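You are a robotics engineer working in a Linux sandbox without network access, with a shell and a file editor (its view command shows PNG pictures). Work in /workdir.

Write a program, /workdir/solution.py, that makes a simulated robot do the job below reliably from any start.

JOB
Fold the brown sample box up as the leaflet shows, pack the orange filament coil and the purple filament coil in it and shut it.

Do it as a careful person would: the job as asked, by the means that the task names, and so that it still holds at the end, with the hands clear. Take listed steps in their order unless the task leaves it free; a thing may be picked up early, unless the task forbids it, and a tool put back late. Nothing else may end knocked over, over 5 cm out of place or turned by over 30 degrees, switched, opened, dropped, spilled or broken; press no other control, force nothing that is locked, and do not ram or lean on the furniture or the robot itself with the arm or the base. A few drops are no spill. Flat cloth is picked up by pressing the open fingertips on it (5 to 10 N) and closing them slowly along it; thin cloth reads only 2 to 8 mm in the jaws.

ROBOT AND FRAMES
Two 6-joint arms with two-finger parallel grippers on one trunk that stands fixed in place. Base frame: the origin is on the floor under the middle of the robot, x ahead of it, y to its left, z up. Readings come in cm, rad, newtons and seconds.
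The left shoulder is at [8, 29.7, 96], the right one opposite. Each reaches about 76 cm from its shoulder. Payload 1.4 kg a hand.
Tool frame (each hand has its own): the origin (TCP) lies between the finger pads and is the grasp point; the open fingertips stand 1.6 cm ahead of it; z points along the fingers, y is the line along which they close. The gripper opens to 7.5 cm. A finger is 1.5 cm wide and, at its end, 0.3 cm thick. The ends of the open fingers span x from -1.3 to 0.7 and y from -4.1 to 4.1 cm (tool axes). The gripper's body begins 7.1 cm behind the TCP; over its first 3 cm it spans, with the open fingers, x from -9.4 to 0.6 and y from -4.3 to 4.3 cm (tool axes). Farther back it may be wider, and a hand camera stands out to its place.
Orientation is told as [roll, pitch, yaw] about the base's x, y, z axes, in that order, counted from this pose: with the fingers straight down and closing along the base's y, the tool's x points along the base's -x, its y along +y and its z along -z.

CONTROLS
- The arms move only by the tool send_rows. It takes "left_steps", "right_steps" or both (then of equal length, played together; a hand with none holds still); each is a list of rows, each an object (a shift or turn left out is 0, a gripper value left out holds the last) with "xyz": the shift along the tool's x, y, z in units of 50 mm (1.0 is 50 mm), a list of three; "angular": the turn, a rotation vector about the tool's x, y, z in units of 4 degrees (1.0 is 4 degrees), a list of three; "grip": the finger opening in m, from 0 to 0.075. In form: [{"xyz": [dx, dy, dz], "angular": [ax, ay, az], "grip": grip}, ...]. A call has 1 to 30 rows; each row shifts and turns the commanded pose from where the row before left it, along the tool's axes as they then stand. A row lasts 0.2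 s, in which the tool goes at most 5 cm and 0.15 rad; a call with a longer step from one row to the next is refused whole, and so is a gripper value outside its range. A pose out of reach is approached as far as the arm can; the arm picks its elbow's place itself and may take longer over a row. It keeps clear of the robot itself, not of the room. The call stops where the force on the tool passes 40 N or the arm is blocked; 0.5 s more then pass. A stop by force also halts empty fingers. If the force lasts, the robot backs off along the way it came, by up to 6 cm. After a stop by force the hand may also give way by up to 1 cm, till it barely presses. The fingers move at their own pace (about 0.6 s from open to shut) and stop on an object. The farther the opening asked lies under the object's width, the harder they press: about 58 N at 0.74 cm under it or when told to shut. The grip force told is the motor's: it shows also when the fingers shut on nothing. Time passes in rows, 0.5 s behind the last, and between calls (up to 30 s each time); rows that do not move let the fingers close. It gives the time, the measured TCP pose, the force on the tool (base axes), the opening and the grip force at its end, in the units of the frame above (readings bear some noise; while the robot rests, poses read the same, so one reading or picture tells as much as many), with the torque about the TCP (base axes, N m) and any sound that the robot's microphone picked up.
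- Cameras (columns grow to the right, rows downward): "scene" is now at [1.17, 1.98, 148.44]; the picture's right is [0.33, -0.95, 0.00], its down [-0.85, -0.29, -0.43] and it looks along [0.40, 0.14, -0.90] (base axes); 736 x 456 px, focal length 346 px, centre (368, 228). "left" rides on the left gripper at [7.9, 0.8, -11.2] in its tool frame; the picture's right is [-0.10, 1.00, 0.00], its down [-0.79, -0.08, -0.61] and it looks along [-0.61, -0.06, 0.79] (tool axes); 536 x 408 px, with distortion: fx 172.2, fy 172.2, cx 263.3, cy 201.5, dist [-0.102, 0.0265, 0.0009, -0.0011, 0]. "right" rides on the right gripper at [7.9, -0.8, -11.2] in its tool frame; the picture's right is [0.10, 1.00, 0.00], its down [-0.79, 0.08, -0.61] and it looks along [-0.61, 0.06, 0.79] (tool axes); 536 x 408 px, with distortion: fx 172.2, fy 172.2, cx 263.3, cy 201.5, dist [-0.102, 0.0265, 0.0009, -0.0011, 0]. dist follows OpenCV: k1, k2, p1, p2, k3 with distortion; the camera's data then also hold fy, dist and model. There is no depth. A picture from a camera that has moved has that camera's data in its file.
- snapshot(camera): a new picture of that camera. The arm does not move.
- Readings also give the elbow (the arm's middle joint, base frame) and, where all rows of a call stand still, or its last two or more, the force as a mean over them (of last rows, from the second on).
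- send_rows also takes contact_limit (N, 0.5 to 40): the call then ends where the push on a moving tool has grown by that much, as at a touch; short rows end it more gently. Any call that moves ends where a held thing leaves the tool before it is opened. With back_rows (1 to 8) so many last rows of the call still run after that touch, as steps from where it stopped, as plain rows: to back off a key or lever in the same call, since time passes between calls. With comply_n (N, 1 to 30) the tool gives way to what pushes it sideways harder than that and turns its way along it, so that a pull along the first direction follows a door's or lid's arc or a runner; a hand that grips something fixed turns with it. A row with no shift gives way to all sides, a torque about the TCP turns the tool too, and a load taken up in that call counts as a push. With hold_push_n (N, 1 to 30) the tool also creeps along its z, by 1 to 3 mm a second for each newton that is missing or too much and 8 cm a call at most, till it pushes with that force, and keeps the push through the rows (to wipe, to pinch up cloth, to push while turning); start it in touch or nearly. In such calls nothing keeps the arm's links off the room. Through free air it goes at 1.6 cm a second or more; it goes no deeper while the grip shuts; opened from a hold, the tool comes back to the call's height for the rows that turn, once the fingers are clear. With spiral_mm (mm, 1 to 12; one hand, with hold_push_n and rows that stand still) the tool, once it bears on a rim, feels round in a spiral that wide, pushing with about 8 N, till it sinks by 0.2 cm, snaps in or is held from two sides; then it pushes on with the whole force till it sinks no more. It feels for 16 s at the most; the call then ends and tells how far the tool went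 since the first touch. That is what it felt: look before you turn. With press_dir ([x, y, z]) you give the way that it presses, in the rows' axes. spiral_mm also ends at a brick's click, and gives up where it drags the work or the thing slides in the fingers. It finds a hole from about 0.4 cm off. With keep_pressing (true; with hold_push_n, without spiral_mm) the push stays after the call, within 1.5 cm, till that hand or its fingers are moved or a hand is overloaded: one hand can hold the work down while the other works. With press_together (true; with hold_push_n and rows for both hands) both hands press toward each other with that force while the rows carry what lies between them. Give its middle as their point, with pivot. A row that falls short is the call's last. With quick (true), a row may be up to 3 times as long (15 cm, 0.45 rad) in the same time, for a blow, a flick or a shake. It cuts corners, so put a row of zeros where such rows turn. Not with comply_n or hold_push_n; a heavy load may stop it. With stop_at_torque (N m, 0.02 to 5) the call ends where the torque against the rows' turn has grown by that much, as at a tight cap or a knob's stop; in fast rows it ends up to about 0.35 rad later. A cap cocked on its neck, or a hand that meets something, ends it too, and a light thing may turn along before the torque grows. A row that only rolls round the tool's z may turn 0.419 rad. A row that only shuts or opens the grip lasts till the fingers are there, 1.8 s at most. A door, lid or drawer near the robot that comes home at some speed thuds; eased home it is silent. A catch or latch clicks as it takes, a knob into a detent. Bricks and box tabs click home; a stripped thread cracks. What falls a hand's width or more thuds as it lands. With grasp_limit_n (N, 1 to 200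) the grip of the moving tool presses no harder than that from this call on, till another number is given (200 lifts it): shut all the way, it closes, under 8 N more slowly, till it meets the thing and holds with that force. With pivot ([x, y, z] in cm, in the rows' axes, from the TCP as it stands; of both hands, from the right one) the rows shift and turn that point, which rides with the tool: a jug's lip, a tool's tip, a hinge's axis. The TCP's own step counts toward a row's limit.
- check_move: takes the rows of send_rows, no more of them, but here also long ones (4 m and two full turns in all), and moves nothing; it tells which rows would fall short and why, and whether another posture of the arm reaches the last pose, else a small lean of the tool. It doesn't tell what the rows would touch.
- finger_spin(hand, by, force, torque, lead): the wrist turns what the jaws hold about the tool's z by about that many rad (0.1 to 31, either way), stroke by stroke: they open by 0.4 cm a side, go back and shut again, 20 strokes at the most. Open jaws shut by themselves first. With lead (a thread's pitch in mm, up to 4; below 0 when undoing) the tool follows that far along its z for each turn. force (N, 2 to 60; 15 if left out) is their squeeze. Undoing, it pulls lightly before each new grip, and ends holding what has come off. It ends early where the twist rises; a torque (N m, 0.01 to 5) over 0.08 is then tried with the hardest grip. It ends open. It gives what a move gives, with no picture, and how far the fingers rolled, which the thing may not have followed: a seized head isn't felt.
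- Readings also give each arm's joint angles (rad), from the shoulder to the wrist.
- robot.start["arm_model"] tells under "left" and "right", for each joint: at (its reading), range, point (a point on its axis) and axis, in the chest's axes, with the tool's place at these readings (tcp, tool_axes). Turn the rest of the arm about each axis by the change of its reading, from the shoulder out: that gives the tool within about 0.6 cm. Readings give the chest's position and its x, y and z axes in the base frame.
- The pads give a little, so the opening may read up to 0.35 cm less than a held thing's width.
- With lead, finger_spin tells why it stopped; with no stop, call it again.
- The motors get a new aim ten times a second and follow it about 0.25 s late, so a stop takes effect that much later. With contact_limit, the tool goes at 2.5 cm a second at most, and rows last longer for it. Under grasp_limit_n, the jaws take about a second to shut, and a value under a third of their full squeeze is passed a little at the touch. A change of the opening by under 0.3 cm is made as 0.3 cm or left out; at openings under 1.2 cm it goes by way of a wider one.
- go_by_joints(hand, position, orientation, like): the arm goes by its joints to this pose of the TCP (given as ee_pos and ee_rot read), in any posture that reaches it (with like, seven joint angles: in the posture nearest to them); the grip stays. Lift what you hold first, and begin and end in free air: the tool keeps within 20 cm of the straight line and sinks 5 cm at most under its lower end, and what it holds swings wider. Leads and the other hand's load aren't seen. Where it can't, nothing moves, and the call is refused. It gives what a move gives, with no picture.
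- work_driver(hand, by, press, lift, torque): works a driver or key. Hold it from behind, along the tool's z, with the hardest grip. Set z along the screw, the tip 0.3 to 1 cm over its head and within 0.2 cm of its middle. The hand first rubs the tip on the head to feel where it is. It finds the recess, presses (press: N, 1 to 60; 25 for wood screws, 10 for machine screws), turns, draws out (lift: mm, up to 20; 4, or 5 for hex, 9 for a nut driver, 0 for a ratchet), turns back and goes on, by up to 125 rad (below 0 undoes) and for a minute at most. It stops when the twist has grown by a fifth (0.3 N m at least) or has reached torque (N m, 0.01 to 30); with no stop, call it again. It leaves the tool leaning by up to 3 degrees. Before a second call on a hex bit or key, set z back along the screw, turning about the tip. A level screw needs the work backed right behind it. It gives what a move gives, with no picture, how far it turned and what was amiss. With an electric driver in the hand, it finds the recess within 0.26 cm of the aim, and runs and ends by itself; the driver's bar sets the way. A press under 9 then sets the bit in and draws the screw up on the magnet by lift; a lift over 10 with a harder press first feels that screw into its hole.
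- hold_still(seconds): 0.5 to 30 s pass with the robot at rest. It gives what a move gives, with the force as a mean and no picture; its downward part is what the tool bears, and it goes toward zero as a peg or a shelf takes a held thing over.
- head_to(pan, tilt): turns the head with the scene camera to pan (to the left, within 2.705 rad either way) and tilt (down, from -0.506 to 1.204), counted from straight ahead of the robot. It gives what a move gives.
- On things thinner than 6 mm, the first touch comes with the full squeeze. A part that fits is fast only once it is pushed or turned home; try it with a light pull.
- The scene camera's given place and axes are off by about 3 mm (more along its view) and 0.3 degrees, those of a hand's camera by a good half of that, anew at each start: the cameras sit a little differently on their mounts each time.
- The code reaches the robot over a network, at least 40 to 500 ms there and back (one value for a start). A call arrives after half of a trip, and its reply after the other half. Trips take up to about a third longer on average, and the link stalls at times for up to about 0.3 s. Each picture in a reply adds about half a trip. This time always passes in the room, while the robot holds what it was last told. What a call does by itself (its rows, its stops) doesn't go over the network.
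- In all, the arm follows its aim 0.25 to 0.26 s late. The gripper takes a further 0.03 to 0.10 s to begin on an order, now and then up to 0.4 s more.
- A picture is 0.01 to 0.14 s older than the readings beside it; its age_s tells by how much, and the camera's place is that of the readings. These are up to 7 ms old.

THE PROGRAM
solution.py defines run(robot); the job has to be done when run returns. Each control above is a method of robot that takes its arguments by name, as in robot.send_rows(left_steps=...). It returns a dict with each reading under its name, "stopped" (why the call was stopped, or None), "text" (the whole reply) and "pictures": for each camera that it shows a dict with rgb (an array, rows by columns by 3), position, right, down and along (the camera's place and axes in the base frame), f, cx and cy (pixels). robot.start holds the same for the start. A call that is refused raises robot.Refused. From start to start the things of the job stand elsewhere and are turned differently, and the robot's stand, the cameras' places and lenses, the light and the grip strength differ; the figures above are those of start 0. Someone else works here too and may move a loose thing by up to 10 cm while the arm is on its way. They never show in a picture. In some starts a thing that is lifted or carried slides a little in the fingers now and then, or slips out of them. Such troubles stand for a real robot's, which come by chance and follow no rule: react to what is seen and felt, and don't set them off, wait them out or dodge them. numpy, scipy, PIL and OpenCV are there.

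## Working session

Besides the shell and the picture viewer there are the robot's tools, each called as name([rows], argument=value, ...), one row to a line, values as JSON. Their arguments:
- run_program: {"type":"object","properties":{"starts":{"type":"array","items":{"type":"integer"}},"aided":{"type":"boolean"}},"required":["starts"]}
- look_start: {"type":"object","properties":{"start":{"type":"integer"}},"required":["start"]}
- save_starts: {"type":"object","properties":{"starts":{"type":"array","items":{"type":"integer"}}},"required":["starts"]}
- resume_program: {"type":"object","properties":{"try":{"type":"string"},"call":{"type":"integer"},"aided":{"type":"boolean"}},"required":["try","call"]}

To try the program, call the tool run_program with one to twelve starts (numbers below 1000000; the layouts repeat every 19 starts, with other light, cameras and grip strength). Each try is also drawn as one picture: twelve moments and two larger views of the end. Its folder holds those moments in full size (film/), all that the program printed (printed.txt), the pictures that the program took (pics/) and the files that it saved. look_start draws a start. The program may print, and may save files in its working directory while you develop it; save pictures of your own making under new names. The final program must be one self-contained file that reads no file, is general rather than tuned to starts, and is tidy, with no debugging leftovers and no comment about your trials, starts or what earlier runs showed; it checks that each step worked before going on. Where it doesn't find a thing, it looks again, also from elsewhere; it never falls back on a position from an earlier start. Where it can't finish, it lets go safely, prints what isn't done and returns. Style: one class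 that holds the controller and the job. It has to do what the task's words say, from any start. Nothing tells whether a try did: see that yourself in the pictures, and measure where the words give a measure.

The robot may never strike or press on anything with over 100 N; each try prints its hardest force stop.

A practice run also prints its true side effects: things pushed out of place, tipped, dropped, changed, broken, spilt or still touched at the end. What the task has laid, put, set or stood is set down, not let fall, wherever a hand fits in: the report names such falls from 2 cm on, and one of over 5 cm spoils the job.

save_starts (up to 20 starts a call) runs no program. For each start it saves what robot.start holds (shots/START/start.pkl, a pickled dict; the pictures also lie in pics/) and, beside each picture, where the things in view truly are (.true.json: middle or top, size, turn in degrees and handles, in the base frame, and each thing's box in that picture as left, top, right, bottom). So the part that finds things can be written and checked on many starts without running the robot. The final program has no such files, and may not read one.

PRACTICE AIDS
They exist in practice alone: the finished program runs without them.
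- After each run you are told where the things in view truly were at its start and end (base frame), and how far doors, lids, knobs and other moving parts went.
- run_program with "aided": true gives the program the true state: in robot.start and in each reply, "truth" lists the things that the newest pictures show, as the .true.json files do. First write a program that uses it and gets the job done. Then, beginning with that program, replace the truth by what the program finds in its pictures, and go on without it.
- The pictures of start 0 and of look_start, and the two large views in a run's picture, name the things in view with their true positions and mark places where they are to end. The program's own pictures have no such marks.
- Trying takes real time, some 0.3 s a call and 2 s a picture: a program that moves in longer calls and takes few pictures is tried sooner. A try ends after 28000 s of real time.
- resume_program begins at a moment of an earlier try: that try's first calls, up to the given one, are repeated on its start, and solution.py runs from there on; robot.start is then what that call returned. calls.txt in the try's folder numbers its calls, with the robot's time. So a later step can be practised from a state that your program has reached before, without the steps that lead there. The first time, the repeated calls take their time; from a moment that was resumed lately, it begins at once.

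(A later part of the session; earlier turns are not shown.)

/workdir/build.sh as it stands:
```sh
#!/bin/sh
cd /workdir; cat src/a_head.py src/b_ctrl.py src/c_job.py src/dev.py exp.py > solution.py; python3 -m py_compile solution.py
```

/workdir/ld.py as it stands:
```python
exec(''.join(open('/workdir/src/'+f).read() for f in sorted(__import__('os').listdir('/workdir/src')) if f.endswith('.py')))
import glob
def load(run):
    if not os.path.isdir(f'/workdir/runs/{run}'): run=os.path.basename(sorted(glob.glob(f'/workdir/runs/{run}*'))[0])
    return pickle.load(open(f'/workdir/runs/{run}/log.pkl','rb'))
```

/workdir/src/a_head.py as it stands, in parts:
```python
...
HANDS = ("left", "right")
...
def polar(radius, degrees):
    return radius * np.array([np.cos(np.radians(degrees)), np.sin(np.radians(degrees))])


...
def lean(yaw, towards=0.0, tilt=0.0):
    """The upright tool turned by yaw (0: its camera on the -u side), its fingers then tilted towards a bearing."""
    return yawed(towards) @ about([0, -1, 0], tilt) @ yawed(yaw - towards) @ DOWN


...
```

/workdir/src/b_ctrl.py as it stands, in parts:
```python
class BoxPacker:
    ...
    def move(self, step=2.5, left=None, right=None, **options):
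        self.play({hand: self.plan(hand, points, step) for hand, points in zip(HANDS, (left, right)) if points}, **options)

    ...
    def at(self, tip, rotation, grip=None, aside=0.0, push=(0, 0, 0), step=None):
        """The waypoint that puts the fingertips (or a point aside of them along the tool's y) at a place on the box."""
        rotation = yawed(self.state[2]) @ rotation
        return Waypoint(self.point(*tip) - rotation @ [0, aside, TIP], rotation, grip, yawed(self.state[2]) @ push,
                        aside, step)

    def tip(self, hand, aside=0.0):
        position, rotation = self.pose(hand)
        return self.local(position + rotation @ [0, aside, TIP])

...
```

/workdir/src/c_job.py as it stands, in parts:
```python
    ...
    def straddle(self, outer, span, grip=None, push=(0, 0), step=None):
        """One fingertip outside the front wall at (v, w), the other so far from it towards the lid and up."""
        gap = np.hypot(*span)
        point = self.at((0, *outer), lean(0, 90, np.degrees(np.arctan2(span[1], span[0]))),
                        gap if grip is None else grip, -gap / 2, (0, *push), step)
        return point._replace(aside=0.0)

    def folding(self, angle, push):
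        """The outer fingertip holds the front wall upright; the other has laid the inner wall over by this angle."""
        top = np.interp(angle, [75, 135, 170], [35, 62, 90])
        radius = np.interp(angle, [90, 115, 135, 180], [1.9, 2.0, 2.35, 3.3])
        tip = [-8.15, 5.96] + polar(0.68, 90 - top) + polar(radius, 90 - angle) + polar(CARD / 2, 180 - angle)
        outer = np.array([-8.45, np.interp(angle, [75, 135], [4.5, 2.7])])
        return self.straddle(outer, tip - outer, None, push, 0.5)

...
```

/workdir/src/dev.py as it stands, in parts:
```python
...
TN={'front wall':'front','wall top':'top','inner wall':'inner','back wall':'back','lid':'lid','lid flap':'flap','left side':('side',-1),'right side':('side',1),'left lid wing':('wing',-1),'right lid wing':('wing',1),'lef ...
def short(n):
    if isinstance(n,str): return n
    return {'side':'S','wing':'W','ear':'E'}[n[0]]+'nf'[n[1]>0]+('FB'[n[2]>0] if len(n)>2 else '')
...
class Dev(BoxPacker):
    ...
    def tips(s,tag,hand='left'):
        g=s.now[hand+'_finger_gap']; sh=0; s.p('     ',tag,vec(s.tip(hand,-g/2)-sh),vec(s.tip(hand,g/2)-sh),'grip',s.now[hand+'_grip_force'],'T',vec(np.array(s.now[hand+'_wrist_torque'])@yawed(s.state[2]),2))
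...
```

```bash
cd /workdir && cut -c1-190 runs/030_start12/trace.txt | sed 's/Sn=.*EfB=[0-9?]*//'; grep -c . runs/030_start12/trace.txt; python3 tr.py 030_start12 | grep -o "front=.*\|^#[0-9]*" | tr '\n' ' '
```

```text
RESUMED ('029_start12', 140) ee diff ['(0,0.01,0.01)', '(0.01,-0.01,0)']
#141 t=338 R(0,-19.9,9.1) d(0.1,-0.1,-0.2) F(0,0,2) g0.3 front=26 top=32 inner=37  | box(38.2,9.5,0.2)
#142 t=339 R(0,-16.9,1.4) d(-0.4,-0.3,-0.1) F(1,-1,2) g0.3 front=26 top=32 inner=37  | box(38.2,9.5,0.2)
#143 t=343 R(0,-7.3,6.7) d(-0.2,-0.1,-0.7) F(-1,-3,-4) g5.0 front=81 top=41 inner=44  | box(38.2,9.5,0.2)
#144 t=345 R(0,-7.2,5.9) d(-0.2,-0.1,-0.4) F(0,-2,-2) g3.7 front=85 top=40 inner=44  | box(38.2,9.5,0.2)
#145 t=346 R(0,-7.1,5.2) d(-0.2,-0.1,-0.4) F(-1,-1,8) g3.7 front=88 top=36 inner=59  | box(38.2,9.5,0.2)
#146 t=347 R(0,-7.1,4.5) d(-0.2,-0.1,-0.1) F(-4,-3,13) g3.7 front=90 top=32 inner=69  | box(38.2,9.5,0.2)
#147 t=349 R(0,-7.1,3.7) d(-0.3,-0.1,0.5) F(-3,-2,17) g3.3 front=91 top=29 inner=81  | box(38.2,9.5,0.2)
#148 t=350 R(0,-7.2,3.3) d(-0.3,0.1,1.0) F(-2,-3,18) g2.8 front=91 top=34 inner=87  | box(38.2,9.5,0.2)
      f (-0.3,-8.4,3.6) (-0.3,-5.9,4.9) grip 3.9 T (0.48,0.02,0.15)
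#149 t=352 R(0,-7.4,3.1) d(-0.2,0.3,1.2) F(-3,-4,17) g2.4 front=91 top=36 inner=94  | box(38.2,9.5,0.2)
      f (-0.2,-8.2,3.9) (-0.2,-6.0,4.7) grip 6.7 T (0.36,0,0.09)
#150 t=354 R(0,-7.6,2.8) d(-0.2,0.4,1.4) F(-4,-4,16) g1.9 front=90 top=41 inner=102  | box(38.2,9.5,0.2)
      f (-0.2,-8.1,4.0) (-0.2,-6.2,4.4) grip 17.2 T (0.27,0.06,0.18)
#151 t=356 R(0,-7.8,2.7) d(-0.1,0.5,1.4) F(-2,-4,16) g1.5 front=89 top=49 inner=109  | box(38.2,9.5,0.2)
      f (-0.1,-8.1,4.1) (-0.1,-6.6,4.1) grip 23.3 T (0.20,0.17,0.19)
#152 t=356 R(0,-7.9,2.4) d(-0.2,0.4,1.3) F(1,0,24) g1.4 front=89 top=53 inner=111  | box(38.2,9.5,0.2)
0.91 16.9 front=90 top=69 inner=111  | box(38.2,9.5,0.2)
#154 t=359 R(0,-7.5,2.3) d(-0.2,0.5,-0.6) F(1,2,-3) g3.0 front=89 top=62 inner=99  | box(38.2,9.5,0.2)
#155 t=361 R(0,-7.5,9.0) d(-0.6,0.3,-0.4) F(0,0,-2) g3.0 front=52 top=40 inner=64  | box(38.2,9.5,0.4)
#156 t=363 L(1.0,4.0,10.0) d(0.4,-0.1,0.1) F(0,-1,-2) g0.0 front=51 top=40 inner=63  | box(38.2,9.5,0.2)
21
#141 front=26 top=32 inner=37 Sn=83 EnF=82 EnB=77 Sf=81 EfF=81 EfB=82 box(38.2,9.5,0.2) #142 #143 front=81 top=41 inner=44 Sn=80 EnF=88 EfF=87 #144 front=85 #145 front=88 top=36 inner=59 EnF=92 EfF=93 #146 #147 front=91 top=29 inner=81 #148 #149 #150 #151 #152 #154 #155 front=52 top=40 inner=64 Sn=83 EnF=83 EfF=84 #156 
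```

```bash
cd /workdir && python3 - <<'E'
exec(open('ld.py').read())
log=load('030_start12')
for e in log:
    if e['n']>=141 and 'truth' in e['reply']:
        T={TN.get(t['name'][17:],t['name']):t for t in e['reply']['truth']}
        r=e['reply']
        print(e['n'],' '.join(f"{short(k)}={T[k]['now']:.1f}" for k in ('front','top','inner',('side',-1),('side',1),('ear',-1,-1),('ear',1,-1)) if k in T),r['right_finger_gap'],r['right_grip_force'],r['right_contact_force'],r['right_wrist_torque'])
        if e['n']==147:
            for k in ('front','top','inner',('ear',1,-1),('side',1)): print(T[k])
E
ls runs/030_start12/film runs/030_start12/pics | head -40
```

```text
141 front=26.3 top=32.5 inner=37.3 Sn=82.6 Sf=80.8 EnF=82.0 EfF=81.0 0.3 0.1 [0.3, -0.2, 2.4] [-0.1, 0.09, -0.04]
142 front=26.3 top=32.5 inner=37.3 Sn=82.6 Sf=80.8 EnF=82.0 EfF=81.0 0.3 0.1 [0.9, -1.1, 2.5] [0.08, 0.04, 0.05]
143 front=81.0 top=40.6 inner=43.7 Sn=80.4 Sf=79.5 EnF=87.6 EfF=87.4 4.98 1.3 [-0.9, -3.4, -3.9] [-0.05, 0.04, 0.1]
144 front=84.6 top=40.4 inner=44.3 Sn=80.4 Sf=79.6 EnF=88.4 EfF=88.3 3.69 0.2 [-0.4, -1.7, -1.5] [0.09, 0.04, -0.05]
145 front=88.5 top=36.1 inner=59.3 Sn=80.4 Sf=80.3 EnF=91.5 EfF=93.4 3.72 2.8 [-0.6, -1.4, 7.9] [0.29, 0.02, 0.02]
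146 front=90.0 top=31.9 inner=68.7 Sn=80.7 Sf=81.0 EnF=93.0 EfF=94.8 3.72 3.9 [-3.8, -2.7, 12.9] [0.36, 0.05, -0.01]
147 front=90.9 top=29.1 inner=81.4 Sn=81.4 Sf=82.1 EnF=93.4 EfF=94.2 3.34 4.9 [-2.6, -1.9, 16.7] [0.53, 0.1, 0.04]
{'name': 'brown sample box front wall', 'centre': [38.2, 1.4, 77.1], 'moves': 'turns', 'axis': [-1.0, 0.0, 0.0], 'pivot': [38.2, 1.3, 74.1], 'now': 90.9, 'shut_open': [90.0, 0.0]}
{'name': 'brown sample box wall top', 'centre': [38.2, 1.6, 80.3], 'moves': 'turns', 'axis': [-1.0, 0.0, 0.0], 'pivot': [38.2, 1.4, 79.9], 'now': 29.1, 'shut_open': [90.0, 0.0]}
{'name': 'brown sample box inner wall', 'centre': [38.2, 4.5, 79.5], 'handles': [[38.2, 6.4, 78.7]], 'moves': 'turns', 'axis': [-1.0, 0.0, 0.0], 'pivot': [38.2, 1.8, 80.5], 'now': 81.4, 'shut_open': [90.0, 0.0]}
{'name': 'brown sample box right front ear', 'centre': [43.3, 1.9, 77.4], 'handles': [[41.1, 2.1, 77.3]], 'moves': 'turns', 'axis': [-0.14, 0.0, -0.99], 'pivot': [46.3, 1.7, 77.1], 'now': 94.2, 'shut_open': [90.0, 0.0]}
{'name': 'brown sample box right side', 'centre': [46.2, 9.5, 77.0], 'moves': 'turns', 'axis': [0.0, -1.0, 0.0], 'pivot': [45.8, 9.5, 74.1], 'now': 82.1, 'shut_open': [90.0, 0.0]}
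148 front=90.8 top=33.7 inner=86.6 Sn=82.7 Sf=82.8 EnF=93.1 EfF=93.2 2.81 3.9 [-2.2, -3.4, 17.8] [0.48, 0.02, 0.15]
149 front=90.6 top=36.1 inner=94.0 Sn=83.8 Sf=83.8 EnF=92.6 EfF=92.6 2.36 6.7 [-3.0, -3.8, 17.4] [0.36, 0.0, 0.09]
150 front=90.4 top=41.0 inner=102.5 Sn=85.0 Sf=85.0 EnF=91.7 EfF=91.7 1.9 17.2 [-4.0, -4.0, 16.5] [0.27, 0.06, 0.18]
151 front=89.2 top=49.3 inner=108.9 Sn=86.2 Sf=86.2 EnF=89.5 EfF=89.5 1.48 23.3 [-2.4, -4.4, 16.5] [0.2, 0.17, 0.19]
152 front=89.4 top=53.2 inner=111.4 Sn=86.8 Sf=86.8 EnF=89.6 EfF=89.6 1.41 11.9 [1.5, 0.4, 23.8] [0.01, 0.18, 0.07]
153 front=90.2 top=68.7 inner=111.3 Sn=88.3 Sf=88.3 EnF=89.8 EfF=89.8 0.91 16.9 [2.4, 1.7, 12.2] [0.25, 0.23, -0.01]
154 front=88.7 top=62.2 inner=98.7 Sn=88.1 Sf=88.2 EnF=89.5 EfF=89.5 3.0 0.1 [1.3, 2.0, -3.0] [0.04, -0.09, 0.06]
155 front=51.9 top=40.5 inner=63.7 Sn=83.4 Sf=85.2 EnF=82.8 EfF=83.7 3.0 0.0 [0.2, 0.4, -2.4] [0.01, -0.06, 0.07]
156 front=51.4 top=40.5 inner=63.4 Sn=83.2 Sf=85.0 EnF=82.0 EfF=83.4 3.0 0.1 [0.8, 0.9, -2.9] [0.02, -0.07, 0.06]
runs/030_start12/film:
00_0s.png
01_20s.png
02_42s.png
03_60s.png
04_82s.png
05_110s.png
06_138s.png
07_174s.png
08_208s.png
09_246s.png
10_311s.png
11_363s.pngls: cannot access 'runs/030_start12/pics': No such file or directory
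```

```bash
cd /workdir && python3 - <<'E'
exec(open('ld.py').read())
for r in sorted(glob.glob('runs/02[4-9]*')):
    try: log=pickle.load(open(r+'/log.pkl','rb'))
    except Exception: continue
    g={h:[e['reply'][h+'_grip_force'] for e in log if h+'_grip_force' in e['reply'] and e['grip'][h]==0 and e['reply'][h+'_finger_gap']>.1] for h in HANDS}
    print(r[5:],[(round(max(v)) if v else None) for v in g.values()],end=' | ')
E
cat > exp.py <<'E'
RESUME=('029_start12',140)
def experiment(d):
    s=d
    s.move(right=[s.straddle((-17, 1.3), polar(0.3, 55))])
    s.move(right=[s.straddle(outer, polar(gap, 55), None, (push, 0), 0.8) for outer, gap, push in
                     (((-12.6, 1.5), 0.3, 1), ((-11.8, 3), 2, 2), ((-10.3, 4), 4, 2), ((-8.7, 4.6), 5, 3))])
    s.move(right=[s.folding(angle, push) for angle, push in ((70, (2, -1)), (95, (2, -8)), (115, (1, -12)), (135, (0, -14)))], sliding=True)
    s.move(right=[s.folding(angle, push) for angle, push in ((150, (0, -14)), (160, (0, -13)), (170, (0, -10)), (179, (0, -8)))], sliding=True)
    w=s.tip('right')[2]
    def rolled(roll,push):
        R=lean(0,90,-roll); back=R[:,2]*(5.9-w)
        return s.at(np.array([0,-7.8,5.9])+back,R,0,0,(0,0,-push),0.5)
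    s.move(right=[rolled(0,5)]*4,sliding=True); s.tips('pinch','right')
    for roll in (8,16,24,32):
        s.move(right=[rolled(roll,12)],sliding=True); s.tips('roll','right')
    s.move(right=[rolled(0,12)],sliding=True); s.tips('roll','right')
    s.move(right=[s.straddle((-9.0, 3.5), (3, 0))])
    s.move(right=[s.straddle((-9.0, 9), (3, 0))])
E
./build.sh
```

```text
024_start16 [60, 59] | 024_start35 [59, 59] | 024_start54 [60, 60] | 025_start16 [60, 59] | 025_start35 [60, 59] | 025_start54 [60, 59] | 026_start16 [59, 59] | 026_start35 [60, None] | 026_start54 [59, 59] | 027_start12 [24, None] | 027_start16 [43, None] | 027_start31 [8, None] | 027_start35 [32, None] | 027_start54 [59, None] | 027_start73 [59, None] | 028_start12 [26, None] | 028_start16 [13, None] | 028_start31 [29, None] | 028_start35 [18, None] | 028_start54 [21, None] | 028_start73 [14, None] | 029_start12 [52, 52] | 029_start16 [59, 0] | 029_start35 [60, None] | 
```

resume_program(try="029_start12", call=140, aided=true)

```text
start 12: the program ran to its end; ended at 367 s after 13 calls; force stops 0; side effects: sample box is still touched; picture: runs/031_start12/film.png
truly, at the start (base frame, cm): brown sample box middle [36.4, 14.1, 74.2], turned -5.0 degrees; orange filament coil middle [32.3, -21.4, 74.8], turned 78.0 degrees; brown sample box inside top [36.4, 14.3, 74.3], turned -5.0 degrees; purple filament coil middle [61.8, -16.3, 74.8], turned -154.0 degrees; brown sample box left side middle [25.9, 15.0, 74.2], turned to -0.0 degrees (shut 90.0, open 0.0); brown sample box left front ear middle [25.0, 4.3, 74.2], turned to 0.0 degrees (shut 90.0, open 0.0); brown sample box front wall middle [35.5, 3.1, 74.2], turned to 0.0 degrees (shut 90.0, open 0.0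); brown sample box wall top middle [35.2, -0.1, 74.2], turned to -0.0 degrees (shut 90.0, open 0.0); brown sample box inner wall middle [35.0, -3.3, 74.2], turned to -0.0 degrees (shut 90.0, open 0.0); brown sample box left back ear middle [26.8, 25.7, 74.2], turned to -0.0 degrees (shut 90.0, open 0.0); brown sample box back wall middle [37.3, 25.2, 74.2], turned to -0.1 degrees (shut 90.0, open 0.0); brown sample box right side middle [46.9, 13.3, 74.2], turned to -0.0 degrees (shut 90.0, open 0.0); brown sample box right front ear middle [46.0, 2.5, 74.2], turned to 0.0 degrees (shut 90.0, open 0.0); brown sample box right back ear middle [47.8, 24.0, 74.2], turned to -0.0 degrees (shut 90.0, open 0.0); brown sample box lid middle [38.2, 35.7, 74.2], turned to 0.0 degrees (shut 90.0, open 0.0); brown sample box left lid wing middle [28.8, 36.8, 74.2], turned to -0.0 degrees (shut 90.0, open 0.0)
truly, at the end (base frame, cm): brown sample box middle [38.2, 9.5, 74.1], turned 0.0 degrees; orange filament coil middle [32.3, -21.4, 74.8], turned 78.0 degrees; brown sample box inside top [38.2, 9.7, 74.3], turned 0.0 degrees; purple filament coil middle [61.8, -16.3, 74.8], turned -154.0 degrees; brown sample box inner wall middle [38.2, 0.6, 80.3], turned to 70.0 degrees (shut 90.0, open 0.0); brown sample box wall top middle [38.2, -2.2, 79.1], turned to 40.5 degrees (shut 90.0, open 0.0); brown sample box right back ear middle [43.1, 17.8, 77.3], turned to 82.0 degrees (shut 90.0, open 0.0); brown sample box front wall middle [38.2, -0.4, 76.4], turned to 52.0 degrees (shut 90.0, open 0.0); brown sample box left front ear middle [33.1, 1.3, 77.4], turned to 82.6 degrees (shut 90.0, open 0.0); brown sample box left back ear middle [33.0, 18.0, 77.3], turned to 77.0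 degrees (shut 90.0, open 0.0); brown sample box right side middle [46.1, 9.6, 77.1], turned to 85.1 degrees (shut 90.0, open 0.0); brown sample box back wall middle [38.1, 20.6, 74.1], turned to 0.2 degrees (shut 90.0, open 0.0); brown sample box right front ear middle [43.2, 1.4, 77.3], turned to 83.6 degrees (shut 90.0, open 0.0); brown sample box left side middle [30.2, 9.5, 77.0], turned to 83.5 degrees (shut 90.0, open 0.0); brown sample box lid middle [38.1, 31.1, 74.2], turned to -0.2 degrees (shut 90.0, open 0.0); brown sample box right lid wing middle [47.5, 31.5, 74.2], turned to 0.1 degrees (shut 90.0, open 0.0)
truly, parts that move: brown sample box left side turns from 90 (shut) to 0 (open) degrees: -0 at the start, -0 to 88.2 on the way, 83.5 at the end; brown sample box left front ear turns from 90 (shut) to 0 (open) degrees: 0 at the start, 0 to 92.7 on the way, 82.6 at the end; brown sample box front wall turns from 90 (shut) to 0 (open) degrees: 0 at the start, 0 to 90.5 on the way, 52 at the end; brown sample box wall top turns from 90 (shut) to 0 (open) degrees: -0 at the start, -0 to 67.8 on the way, 40.5 at the end; brown sample box inner wall turns from 90 (shut) to 0 (open) degrees: -0 at the start, -0 to 122.5 on the way, 70 at the end; brown sample box left back ear turns from 90 (shut) to 0 (open) degrees: -0 at the start, -0 to 77 on the way, 77 at the end; brown sample box back wall turns from 90 (shut) to 0 (open) degrees: -0.1 at the start, -0.1 to 0.2 on the way, 0.2 at the end; brown sample box right side turns from 90 (shut) to 0 (open) degrees: -0 at the start, -0 to 88.2 on the way, 85.1 at the end
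```

```bash
cd /workdir && cat > lk.sh <<'E'
#!/bin/sh
# compact lock trace of the newest run (or the named one)
d=$(ls -d runs/${1:-0}* | tail -1); sed -E 's/ E[nf]B=-?[0-9?]+//g; s/ \| box.*//; s/ t=[0-9]+//' $d/trace.txt | cut -c1-170 | tail -${2:-40}
E
chmod +x lk.sh; ./lk.sh
```

```text
RESUMED ('029_start12', 140) ee diff ['(0,0.01,0.01)', '(0.01,-0.01,0)']
#141 R(0,-16.9,1.4) d(-0.8,-0.2,-0.2) F(-2,-2,2) g0.3 front=26 top=32 inner=37 Sn=83 EnF=82 Sf=81 EfF=81
#142 R(0,-7.3,6.7) d(-0.3,0,-0.6) F(-1,-3,-4) g5.0 front=82 top=41 inner=44 Sn=80 EnF=88 Sf=80 EfF=88
   TEXT stopped in row 11 (right hand): the held thing left the tool; CMD=MEAS
#144 R(0,-7.1,3.7) d(-0.4,-0.1,0.3) F(-4,-2,20) g3.3 front=90 top=29 inner=84 Sn=81 EnF=92 Sf=82 EfF=92
#145 R(0,-7.8,2.7) d(-0.2,0.6,1.5) F(-5,-5,14) g1.7 front=89 top=42 inner=109 Sn=86 EnF=90 Sf=86 EfF=90
#146 R(0,-7.8,4.2) d(-0.2,0.3,0.3) F(0,0,3) g0.9 front=90 top=49 inner=122 Sn=87 EnF=90 Sf=87 EfF=90
      pinch (-0.2,-8.0,4.5) (-0.2,-7.1,4.5) grip 31.5 T (0.07,0.11,0.10)
#147 R(0,-8.0,4.2) d(-0.3,0.4,-0.1) F(-6,-6,13) g0.9 front=90 top=59 inner=120 Sn=88 EnF=90 Sf=88 EfF=90
      roll (-0.3,-8.1,4.2) (-0.3,-7.2,4.1) grip 51.0 T (0.87,-0.38,0.11)
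#148 R(0,-8.2,4.3) d(-0.2,0.8,-0.2) F(-6,-8,12) g1.1 front=90 top=67 inner=112 Sn=88 EnF=90 Sf=88 EfF=90
      roll (-0.2,-8.0,4.3) (-0.2,-6.9,4.0) grip 50.7 T (1.04,-0.06,0.18)
#149 R(-0.2,-8.7,4.2) d(0,1.3,-0.1) F(6,2,16) g1.2 MISS 1.1 front=90 top=68 inner=112 Sn=88 EnF=90 Sf=88 EfF=90
      roll (-0.2,-8.0,4.3) (-0.2,-6.9,4.0) grip 50.9 T (0.78,0.91,0.20)
#150 R(-0.3,-9.2,4.1) d(0.1,1.7,0) F(0,-5,14) g1.2 MISS 2.3 front=90 top=68 inner=112 Sn=88 EnF=90 Sf=88 EfF=90
      roll (-0.2,-8.0,4.3) (-0.2,-6.8,4.0) grip 51.0 T (0.90,0.62,0.38)
#151 R(0,-7.8,4.2) d(0,0.1,0.1) F(2,5,14) g0.8 front=90 top=58 inner=121 Sn=88 EnF=90 Sf=88 EfF=90
      roll (0,-8.1,4.3) (0,-7.3,4.3) grip 46.0 T (-0.16,-0.41,-0.17)
#152 R(0,-7.5,3.5) d(-0.1,0.2,0.1) F(-2,-1,-1) g3.0 front=88 top=54 inner=94 Sn=88 EnF=89 Sf=88 EfF=89
#153 R(0,-7.5,9.0) d(-0.7,-0.2,-1.0) F(0,0,-3) g3.0 front=52 top=40 inner=70 Sn=84 EnF=83 Sf=85 EfF=84
```

```bash
cd /workdir && ls && wc -l src/*.py exp*.py && cat build.sh && cat src/a_head.py
```

```text
__pycache__
an.py
build.sh
cal.pkl
cal.py
cal2.pkl
cal2.py
cal3.py
exp.py
exp_026.py
exp_029.py
feas.py
fr.py
geo.py
kin.py
lag.py
lay.py
ld.py
lib0.py
lib1.py
lk.sh
mont.py
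outl.py
pics
runs
shots
solution.py
src
start0
tab.py
tr.py
tr.sh
trk.py
v
vis0.py
  308 src/a_head.py
  305 src/b_ctrl.py
  344 src/c_job.py
  109 src/dev.py
   18 exp.py
   32 exp_026.py
   32 exp_029.py
 1148 total
#!/bin/sh
cd /workdir; cat src/a_head.py src/b_ctrl.py src/c_job.py src/dev.py exp.py > solution.py; python3 -m py_compile solution.py
"""Fold a flat mailer box, pack two filament coils in it and shut it.

Lengths are in cm. The box frame has its origin on the table under the middle of the box's floor:
u runs towards the far side wall, v towards the lid, w up. Side -1 is near the robot, side +1 far.
"""
import re
from collections import namedtuple
from contextlib import suppress
from types import SimpleNamespace

import cv2
import numpy as np
from scipy.spatial.transform import Rotation

TABLE = 74.0
CARD = 0.3
TIP = 1.6  # the fingertips stand this far ahead of the TCP
HANDS = ("left", "right")
DOWN = np.diag([-1.0, 1.0, -1.0])
JOINTS = [0, 1, 3, 4, 5, 6]


def unit(vector):
    vector = np.asarray(vector, float)
    return vector / np.maximum(np.linalg.norm(vector, axis=-1, keepdims=True), 1e-9)


def turn(rotvec):
    """The rotation matrix of a rotation vector."""
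    return cv2.Rodrigues(np.asarray(rotvec, float))[0]


def rotvec(matrix):
    return Rotation.from_matrix(matrix).as_rotvec()


def about(axis, degrees):
    return turn(unit(axis) * np.radians(degrees))


def yawed(degrees):
    return about([0, 0, 1], degrees)


def polar(radius, degrees):
    return radius * np.array([np.cos(np.radians(degrees)), np.sin(np.radians(degrees))])


def steps(start, end, most):
    """Evenly spaced values after start up to end, at most so far apart."""
    return np.linspace(start, end, int(abs(end - start) / most) + 2)[1:]


def nearest_rotation(matrix):
    left, _, right = np.linalg.svd(np.asarray(matrix, float))
    return left @ right


def box_panels():
    """name: (parent, a point on the crease, the crease's axis, outline), all on the flat blank."""
    def mirrored(half):
        return half + [(-u, v) for u, v in reversed(half)]

    panels = {
        "floor": (None, (0, 0), (1, 0), mirrored([(7.65, -8.15), (7.65, 8.15)])),
        "front": ("floor", (0, -8.15), (-1, 0), mirrored([(7.65, -13.96), (7.65, -8.15)])),
        "top": ("front", (0, -13.96), (-1, 0), mirrored([(7.35, -14.64), (7.35, -13.96)])),
        "inner": ("top", (0, -14.64), (-1, 0), mirrored([(7.15, -20.25), (7.3, -14.64)])),
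        "back": ("floor", (0, 8.15), (1, 0), mirrored([(7.65, 8.15), (7.65, 13.97)])),
        "lid": ("back", (0, 13.97), (1, 0), mirrored([(7.2, 13.97), (7.2, 29.29)])),
        "flap": ("lid", (0, 29.29), (1, 0), mirrored([(6.75, 29.29), (5.6, 34.3)])),
    }
    side = [(7.65, -7.82), (13.45, -7.82), (13.45, 7.82), (7.65, 7.82)]
    ear = [(7.95, 7.82), (13.25, 7.82), (13.25, 12.1), (12.2, 13.72), (7.95, 13.72)]
    wing = [(7.2, 14.55), (8.2, 14.7), (9.3, 15.4), (10.9, 17.4), (12.2, 19.9), (12.2, 26.6), (7.2, 28.6)]
    for s in (-1, 1):
        panels["side", s] = ("floor", (7.65 * s, 0), (0, -s), [(s * u, v) for u, v in side])
        panels["wing", s] = ("lid", (7.2 * s, 0), (0, -s), [(s * u, v) for u, v in wing])
        for end in (-1, 1):
            panels["ear", s, end] = (("side", s), (0, 7.82 * end), (end, 0), [(s * u, end * v) for u, v in ear])
    return panels


PANELS = box_panels()


def panel_frames(folds):
    """name: (rotation, shift) that carry a point of the flat blank's mid-plane into the box frame."""
    frames = {None: (np.eye(3), np.array([0, 0, CARD / 2]))}
    for name, (parent, point, axis, _) in PANELS.items():
        rotation, shift = frames[parent]
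        fold = about([*axis, 0], folds.get(name, 0.0))
        point = np.array([*point, 0.0])
        frames[name] = (rotation @ fold, shift + rotation @ (point - fold @ point))
    return frames


def panel_sides(name):
    """The start, end and outward normal of each side of a panel's outline."""
    corners = np.array(PANELS[name][3], float)
    ends = np.roll(corners, -1, 0)
    normals = unit((ends - corners)[:, ::-1])  * [1, -1]
    normals *= np.sign(((corners - corners.mean(0)) * normals).sum(1))[:, None]
    return corners, ends, normals


def edge_samples(spacing):
    """Points along cut edges and creases: panel, point, direction, outward normal, is a crease."""
    def on_crease(name, point):
        _, origin, axis, outline = PANELS[name]
        off = np.subtract(outline + [point], origin)
        across, along = off @ [axis[1], -axis[0]], off @ axis
        hinged = along[:-1][np.abs(across[:-1]) < 0.01]
        return name != "floor" and abs(across[-1]) < 0.01 and hinged.min() < along[-1] < hinged.max()

    found = []
    for index, name in enumerate(PANELS):
        children = [child for child in PANELS if PANELS[child][0] == name]
        for start, end, normal in zip(*panel_sides(name)):
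            length = np.linalg.norm(end - start)
            count = int(length / spacing)
            for part in (np.arange(count) + 0.5) / max(count, 1):
                point = start + part * (end - start)
                if not any(on_crease(child, point) for child in children):
                    found.append((index, [*point, 0], [*unit(end - start), 0], [*normal, 0], on_crease(name, point)))
    return [np.array(column) for column in zip(*found)]


SIDES = {name: panel_sides(name) for name in PANELS}
SAMPLES = edge_samples(0.9)
NAMES = list(PANELS)
CARRIED = np.eye(len(NAMES), dtype=bool)  # [panel, crease]: folding that crease moves that panel
for _index, _name in enumerate(NAMES[1:], 1):
    CARRIED[_index] |= CARRIED[NAMES.index(PANELS[_name][0])]

# The estimate: the box's x, y and yaw, the folds (degrees), and for each arm its errors
# (six joint zeros in rad, the base's shift, the camera's shift on its mount), then the head camera's shift and turn.
BOX = slice(0, 3)
FOLDS = slice(3, 3 + len(NAMES))
ERRORS = {"left": slice(FOLDS.stop, FOLDS.stop + 12), "right": slice(FOLDS.stop + 12, FOLDS.stop + 24)}
HEAD = slice(FOLDS.stop + 24, FOLDS.stop + 30)
SIZE = HEAD.stop
JOINT_FRICTION = np.array([0.006, 0.020, 0.016, 0.032, 0.016, 0.019])  # rad that a joint trails its command
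JOINT_STIFFNESS = np.array([8000, 8000, 8000, 760, 760, 760])  # N cm per rad
Waypoint = namedtuple("Waypoint", "position rotation grip push aside step")
Row = namedtuple("Row", "joints grip push aside miss")

# Where the left hand works on the panels that it raises from the table: a point on the crease, the bearing
# away from it, the panel's width, the tool's yaw, and how far the tool may roll there.
Crease = namedtuple("Crease", "place bearing width yaw roll")
CREASES = {"flap": Crease((0, 29.29), 90, 5.0, 0, 60), "inner": Crease((-2, -14.55), -90, 5.7, 0, 45),
           **{("side", s): Crease((7.65 * s, 3), 90 - 90 * s, 5.8, -90, 55) for s in (-1, 1)},
           **{("wing", s): Crease((7.2 * s, 23), 90 - 90 * s, 5.0, -90, 60) for s in (-1, 1)}}


def camera_of(picture):
    axes = nearest_rotation(np.array([picture["right"], picture["down"], picture["along"]]).T)
    return SimpleNamespace(position=np.array(picture["position"], float), axes=axes, f=picture["f"],
                           centre=np.array([picture["cx"], picture["cy"]]), rgb=picture["rgb"],
                           dist=np.array(picture.get("dist", np.zeros(5)), float))


def project(camera, points):
    local = (points - camera.position) @ camera.axes
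    depth = np.maximum(local[..., 2], 1e-3)
    x, y = local[..., 0] / depth, local[..., 1] / depth
    r2 = np.minimum(x * x + y * y, 20)
    k1, k2, p1, p2, k3 = camera.dist
    gain = 1 + r2 * (k1 + r2 * (k2 + r2 * k3))
    return camera.centre + camera.f * np.stack([x * gain + 2 * p1 * x * y + p2 * (r2 + 2 * x * x),
                                                y * gain + 2 * p2 * x * y + p1 * (r2 + 2 * y * y)], -1)


def colour_features(rgb):
    """Brightness, redness and greenness on a log scale, so that the light's strength drops out."""
    log = np.log(cv2.GaussianBlur(rgb.astype(np.float32), (0, 0), 0.6) + 12)
    red, green, blue = cv2.split(log)
    return cv2.merge([(red + green + blue) / 3, 2 * (red - blue), 3 * green - 1.5 * (red + blue)])


def placed_panels(state):
    """Rotation and shift of every panel in the base frame."""
    frames = panel_frames(dict(zip(NAMES, state[FOLDS])))
    yaw = yawed(state[2])
    return (np.array([yaw @ frames[name][0] for name in NAMES]),
            np.array([yaw @ frames[name][1] + [state[0], state[1], TABLE] for name in NAMES]))


def edge_profiles(camera, features, state, reach, panels=None):
    """For each edge sample in view: how much the picture looks like that edge, reach pixels to either side."""
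    rotations, shifts = placed_panels(state)
    chosen = slice(None) if panels is None else panels[SAMPLES[0]]
    panel, point, along, outward, crease = (column[chosen] for column in SAMPLES)
    point, along, outward = (np.einsum("nij,nj->ni", rotations[panel], v) for v in (point, along, outward))
    point += shifts[panel]
    view = unit(camera.position - point)
    distance = np.linalg.norm(camera.position - point, axis=1)
    seen = view @ camera.axes[:, 2] < -0.3
    for index, name in enumerate(NAMES):
        start, eye = (point - shifts[index]) @ rotations[index], (camera.position - shifts[index]) @ rotations[index]
        part = start[:, 2] / (start[:, 2] - eye[2] + 1e-9)
        hit = start[:, :2] + part[:, None] * (eye[:2] - start[:, :2])
        corners, _, normals = SIDES[name]
        inside = ((hit[:, None] - corners) * normals).sum(2).max(1) < 0.3
        seen &= ~(inside & (np.abs(start[:, 2]) > 0.2) & (part > 0) & (part < 1) & (panel != index))
    face = rotations[panel][:, :, 2]
    rim = point + face * np.sign((face * view).sum(1))[:, None] * CARD / 2
    point = np.where((((outward * view).sum(1) > 0) & ~crease)[:, None], point, rim)
    pixel = project(camera, point)
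    seen &= (pixel > 5).all(1) & (pixel < np.array(features.shape[1::-1]) - 5).all(1)
    if seen.sum() < 3:
        return None
    panel, point, along, outward, crease, rim, pixel, distance = (
        v[seen] for v in (panel, point, along, outward, crease, rim, pixel, distance))
    tangent = unit(project(camera, point + 0.1 * along) - pixel)
    normal = tangent[:, ::-1] * [1, -1]
    normal *= np.sign(((project(camera, point + 0.1 * outward) - pixel) * normal).sum(1) + 1e-9)[:, None]
    thickness = np.abs(((project(camera, rim) - pixel) * normal).sum(1))
    scale = np.clip(0.13 * camera.f / distance, 0.75, 2.0)
    offsets = np.arange(-reach, reach + 0.01, 0.5)
    smear = (np.linspace(-2.4, 2.4, 5) * scale[:, None])[:, None, :, None] * tangent[:, None, None]

    def colours(aside):
        grid = pixel[:, None, None] + (offsets + aside[:, None])[:, :, None, None] * normal[:, None, None] + smear
        taken = cv2.remap(features, grid.reshape(len(pixel), -1, 2).astype(np.float32), None, cv2.INTER_LINEAR,
                          borderMode=cv2.BORDER_REPLICATE)
        return taken.reshape(len(pixel), len(offsets), 5, 3).mean(2)

    inner, middle, outer = (colours(k * (thickness + 1.5 * scale)) for k in (-1, 0, 1))
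    before, after = colours(-3 * scale)[..., 0], colours(3 * scale)[..., 0]
    cut = np.linalg.norm(inner - outer, axis=2) + 2 * np.maximum(np.minimum(inner, outer) - middle, 0)[..., 0]
    groove = 2.5 * np.maximum((before + after) / 2 - middle[..., 0] - np.abs(before - after) / 4, 0)
    flat = crease & (np.abs(state[FOLDS])[panel] < 20)
    response = np.sqrt(np.where(flat[:, None], groove, cut)) * ((inner[..., 1] > 0.25) & (outer[..., 1] > 0.15))
    slope = np.stack([((project(camera, point + 0.01 * e) - pixel) * normal).sum(1) / 0.01 for e in np.eye(3)], 1)
    hinges = [(shifts[i] + rotations[i] @ [*PANELS[name][1], 0], rotations[i] @ [*PANELS[name][2], 0])
              for i, name in enumerate(NAMES)]
    by_state = np.zeros((len(pixel), FOLDS.stop))
    by_state[:, :2] = slope[:, :2]
    by_state[:, 2] = np.radians(np.cross(point - [state[0], state[1], 0], slope)[:, 2])
    for index, (origin, axis) in enumerate(hinges[1:], 1):
        by_state[:, FOLDS.start + index] = np.radians(np.cross(point - origin, slope) @ axis) * CARRIED[panel, index]
    by_camera = -np.hstack([slope, np.cross(point - camera.position, slope)])
    return SimpleNamespace(panel=panel, pixel=pixel, normal=normal, offsets=offsets, response=response,
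                           by_state=by_state, by_camera=by_camera)


def arm_of(start, hand):
    model, chest = start["arm_model"][hand], np.array(start["chest position"])
    return SimpleNamespace(at=np.array(model["at"])[JOINTS], limits=np.array(model["range"])[JOINTS],
                           points=np.array(model["point"])[JOINTS] + chest, axes=unit(np.array(model["axis"])[JOINTS]),
                           tcp=np.array(model["tcp"]) + chest, tool=nearest_rotation(np.array(model["tool_axes"]).T))


def forward(arm, joints):
    """The TCP, the tool's axes, and a point on and the direction of each joint's axis."""
    rotation, shift, points, axes = np.eye(3), np.zeros(3), [], []
    for point, axis, angle in zip(arm.points, arm.axes, joints - arm.at):
        points.append(rotation @ point + shift)
        axes.append(rotation @ axis)
        rotation = rotation @ turn(axis * angle)
        shift = points[-1] - rotation @ point
    return rotation @ arm.tcp + shift, rotation @ arm.tool, np.array(points), np.array(axes)


def jacobian(point, points, axes):
    arms = point - points
    return np.vstack([(axes[:, [1, 2, 0]] * arms[:, [2, 0, 1]] - axes[:, [2, 0, 1]] * arms[:, [1, 2, 0]]).T, axes.T])


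def inverse(arm, position, rotation, joints, low, high):
    """Joint angles between low and high for a pose, and by how much (cm) they miss it."""
    weights = np.array([1, 1, 1, 12, 12, 12])
    for _ in range(40):
        tcp, tool, points, axes = forward(arm, joints)
        error = np.r_[position - tcp, cv2.Rodrigues(rotation @ tool.T)[0][:, 0]] * weights
        if error @ error < 1e-4:
            break
        slope = jacobian(tcp, points, axes) * weights[:, None]
        step = np.linalg.solve(slope.T @ slope + 0.5 * np.eye(6), slope.T @ error)
        stuck = ((joints <= low) & (step < 0)) | ((joints >= high) & (step > 0))
        if stuck.any():
            slope[:, stuck] = 0
            step = np.linalg.solve(slope.T @ slope + 0.5 * np.eye(6), slope.T @ error)
        if np.abs(step).max() < 2e-4:
            break
        joints = np.clip(joints + step * min(1, 0.4 / np.abs(step).max()), low, high)
    return joints, np.linalg.norm(error)


def sag(arm, joints):
    """How far the hand's weight bends the wrist joints beyond their readings."""
    _, tool, points, axes = forward(arm, joints)
    moment = np.cross(points[5] - points, [0, 0, -1.0]) + np.cross(2.2 * tool[:, 2], [0, 0, -1.0])
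    return (moment * axes).sum(1) * [0, 0, 0, 0.0025, 0.0025, 0]


def lean(yaw, towards=0.0, tilt=0.0):
    """The upright tool turned by yaw (0: its camera on the -u side), its fingers then tilted towards a bearing."""
    return yawed(towards) @ about([0, -1, 0], tilt) @ yawed(yaw - towards) @ DOWN


class Halted(Exception):
    """A move ended before its last row."""


class Stuck(Exception):
    """The job cannot go on."""
```

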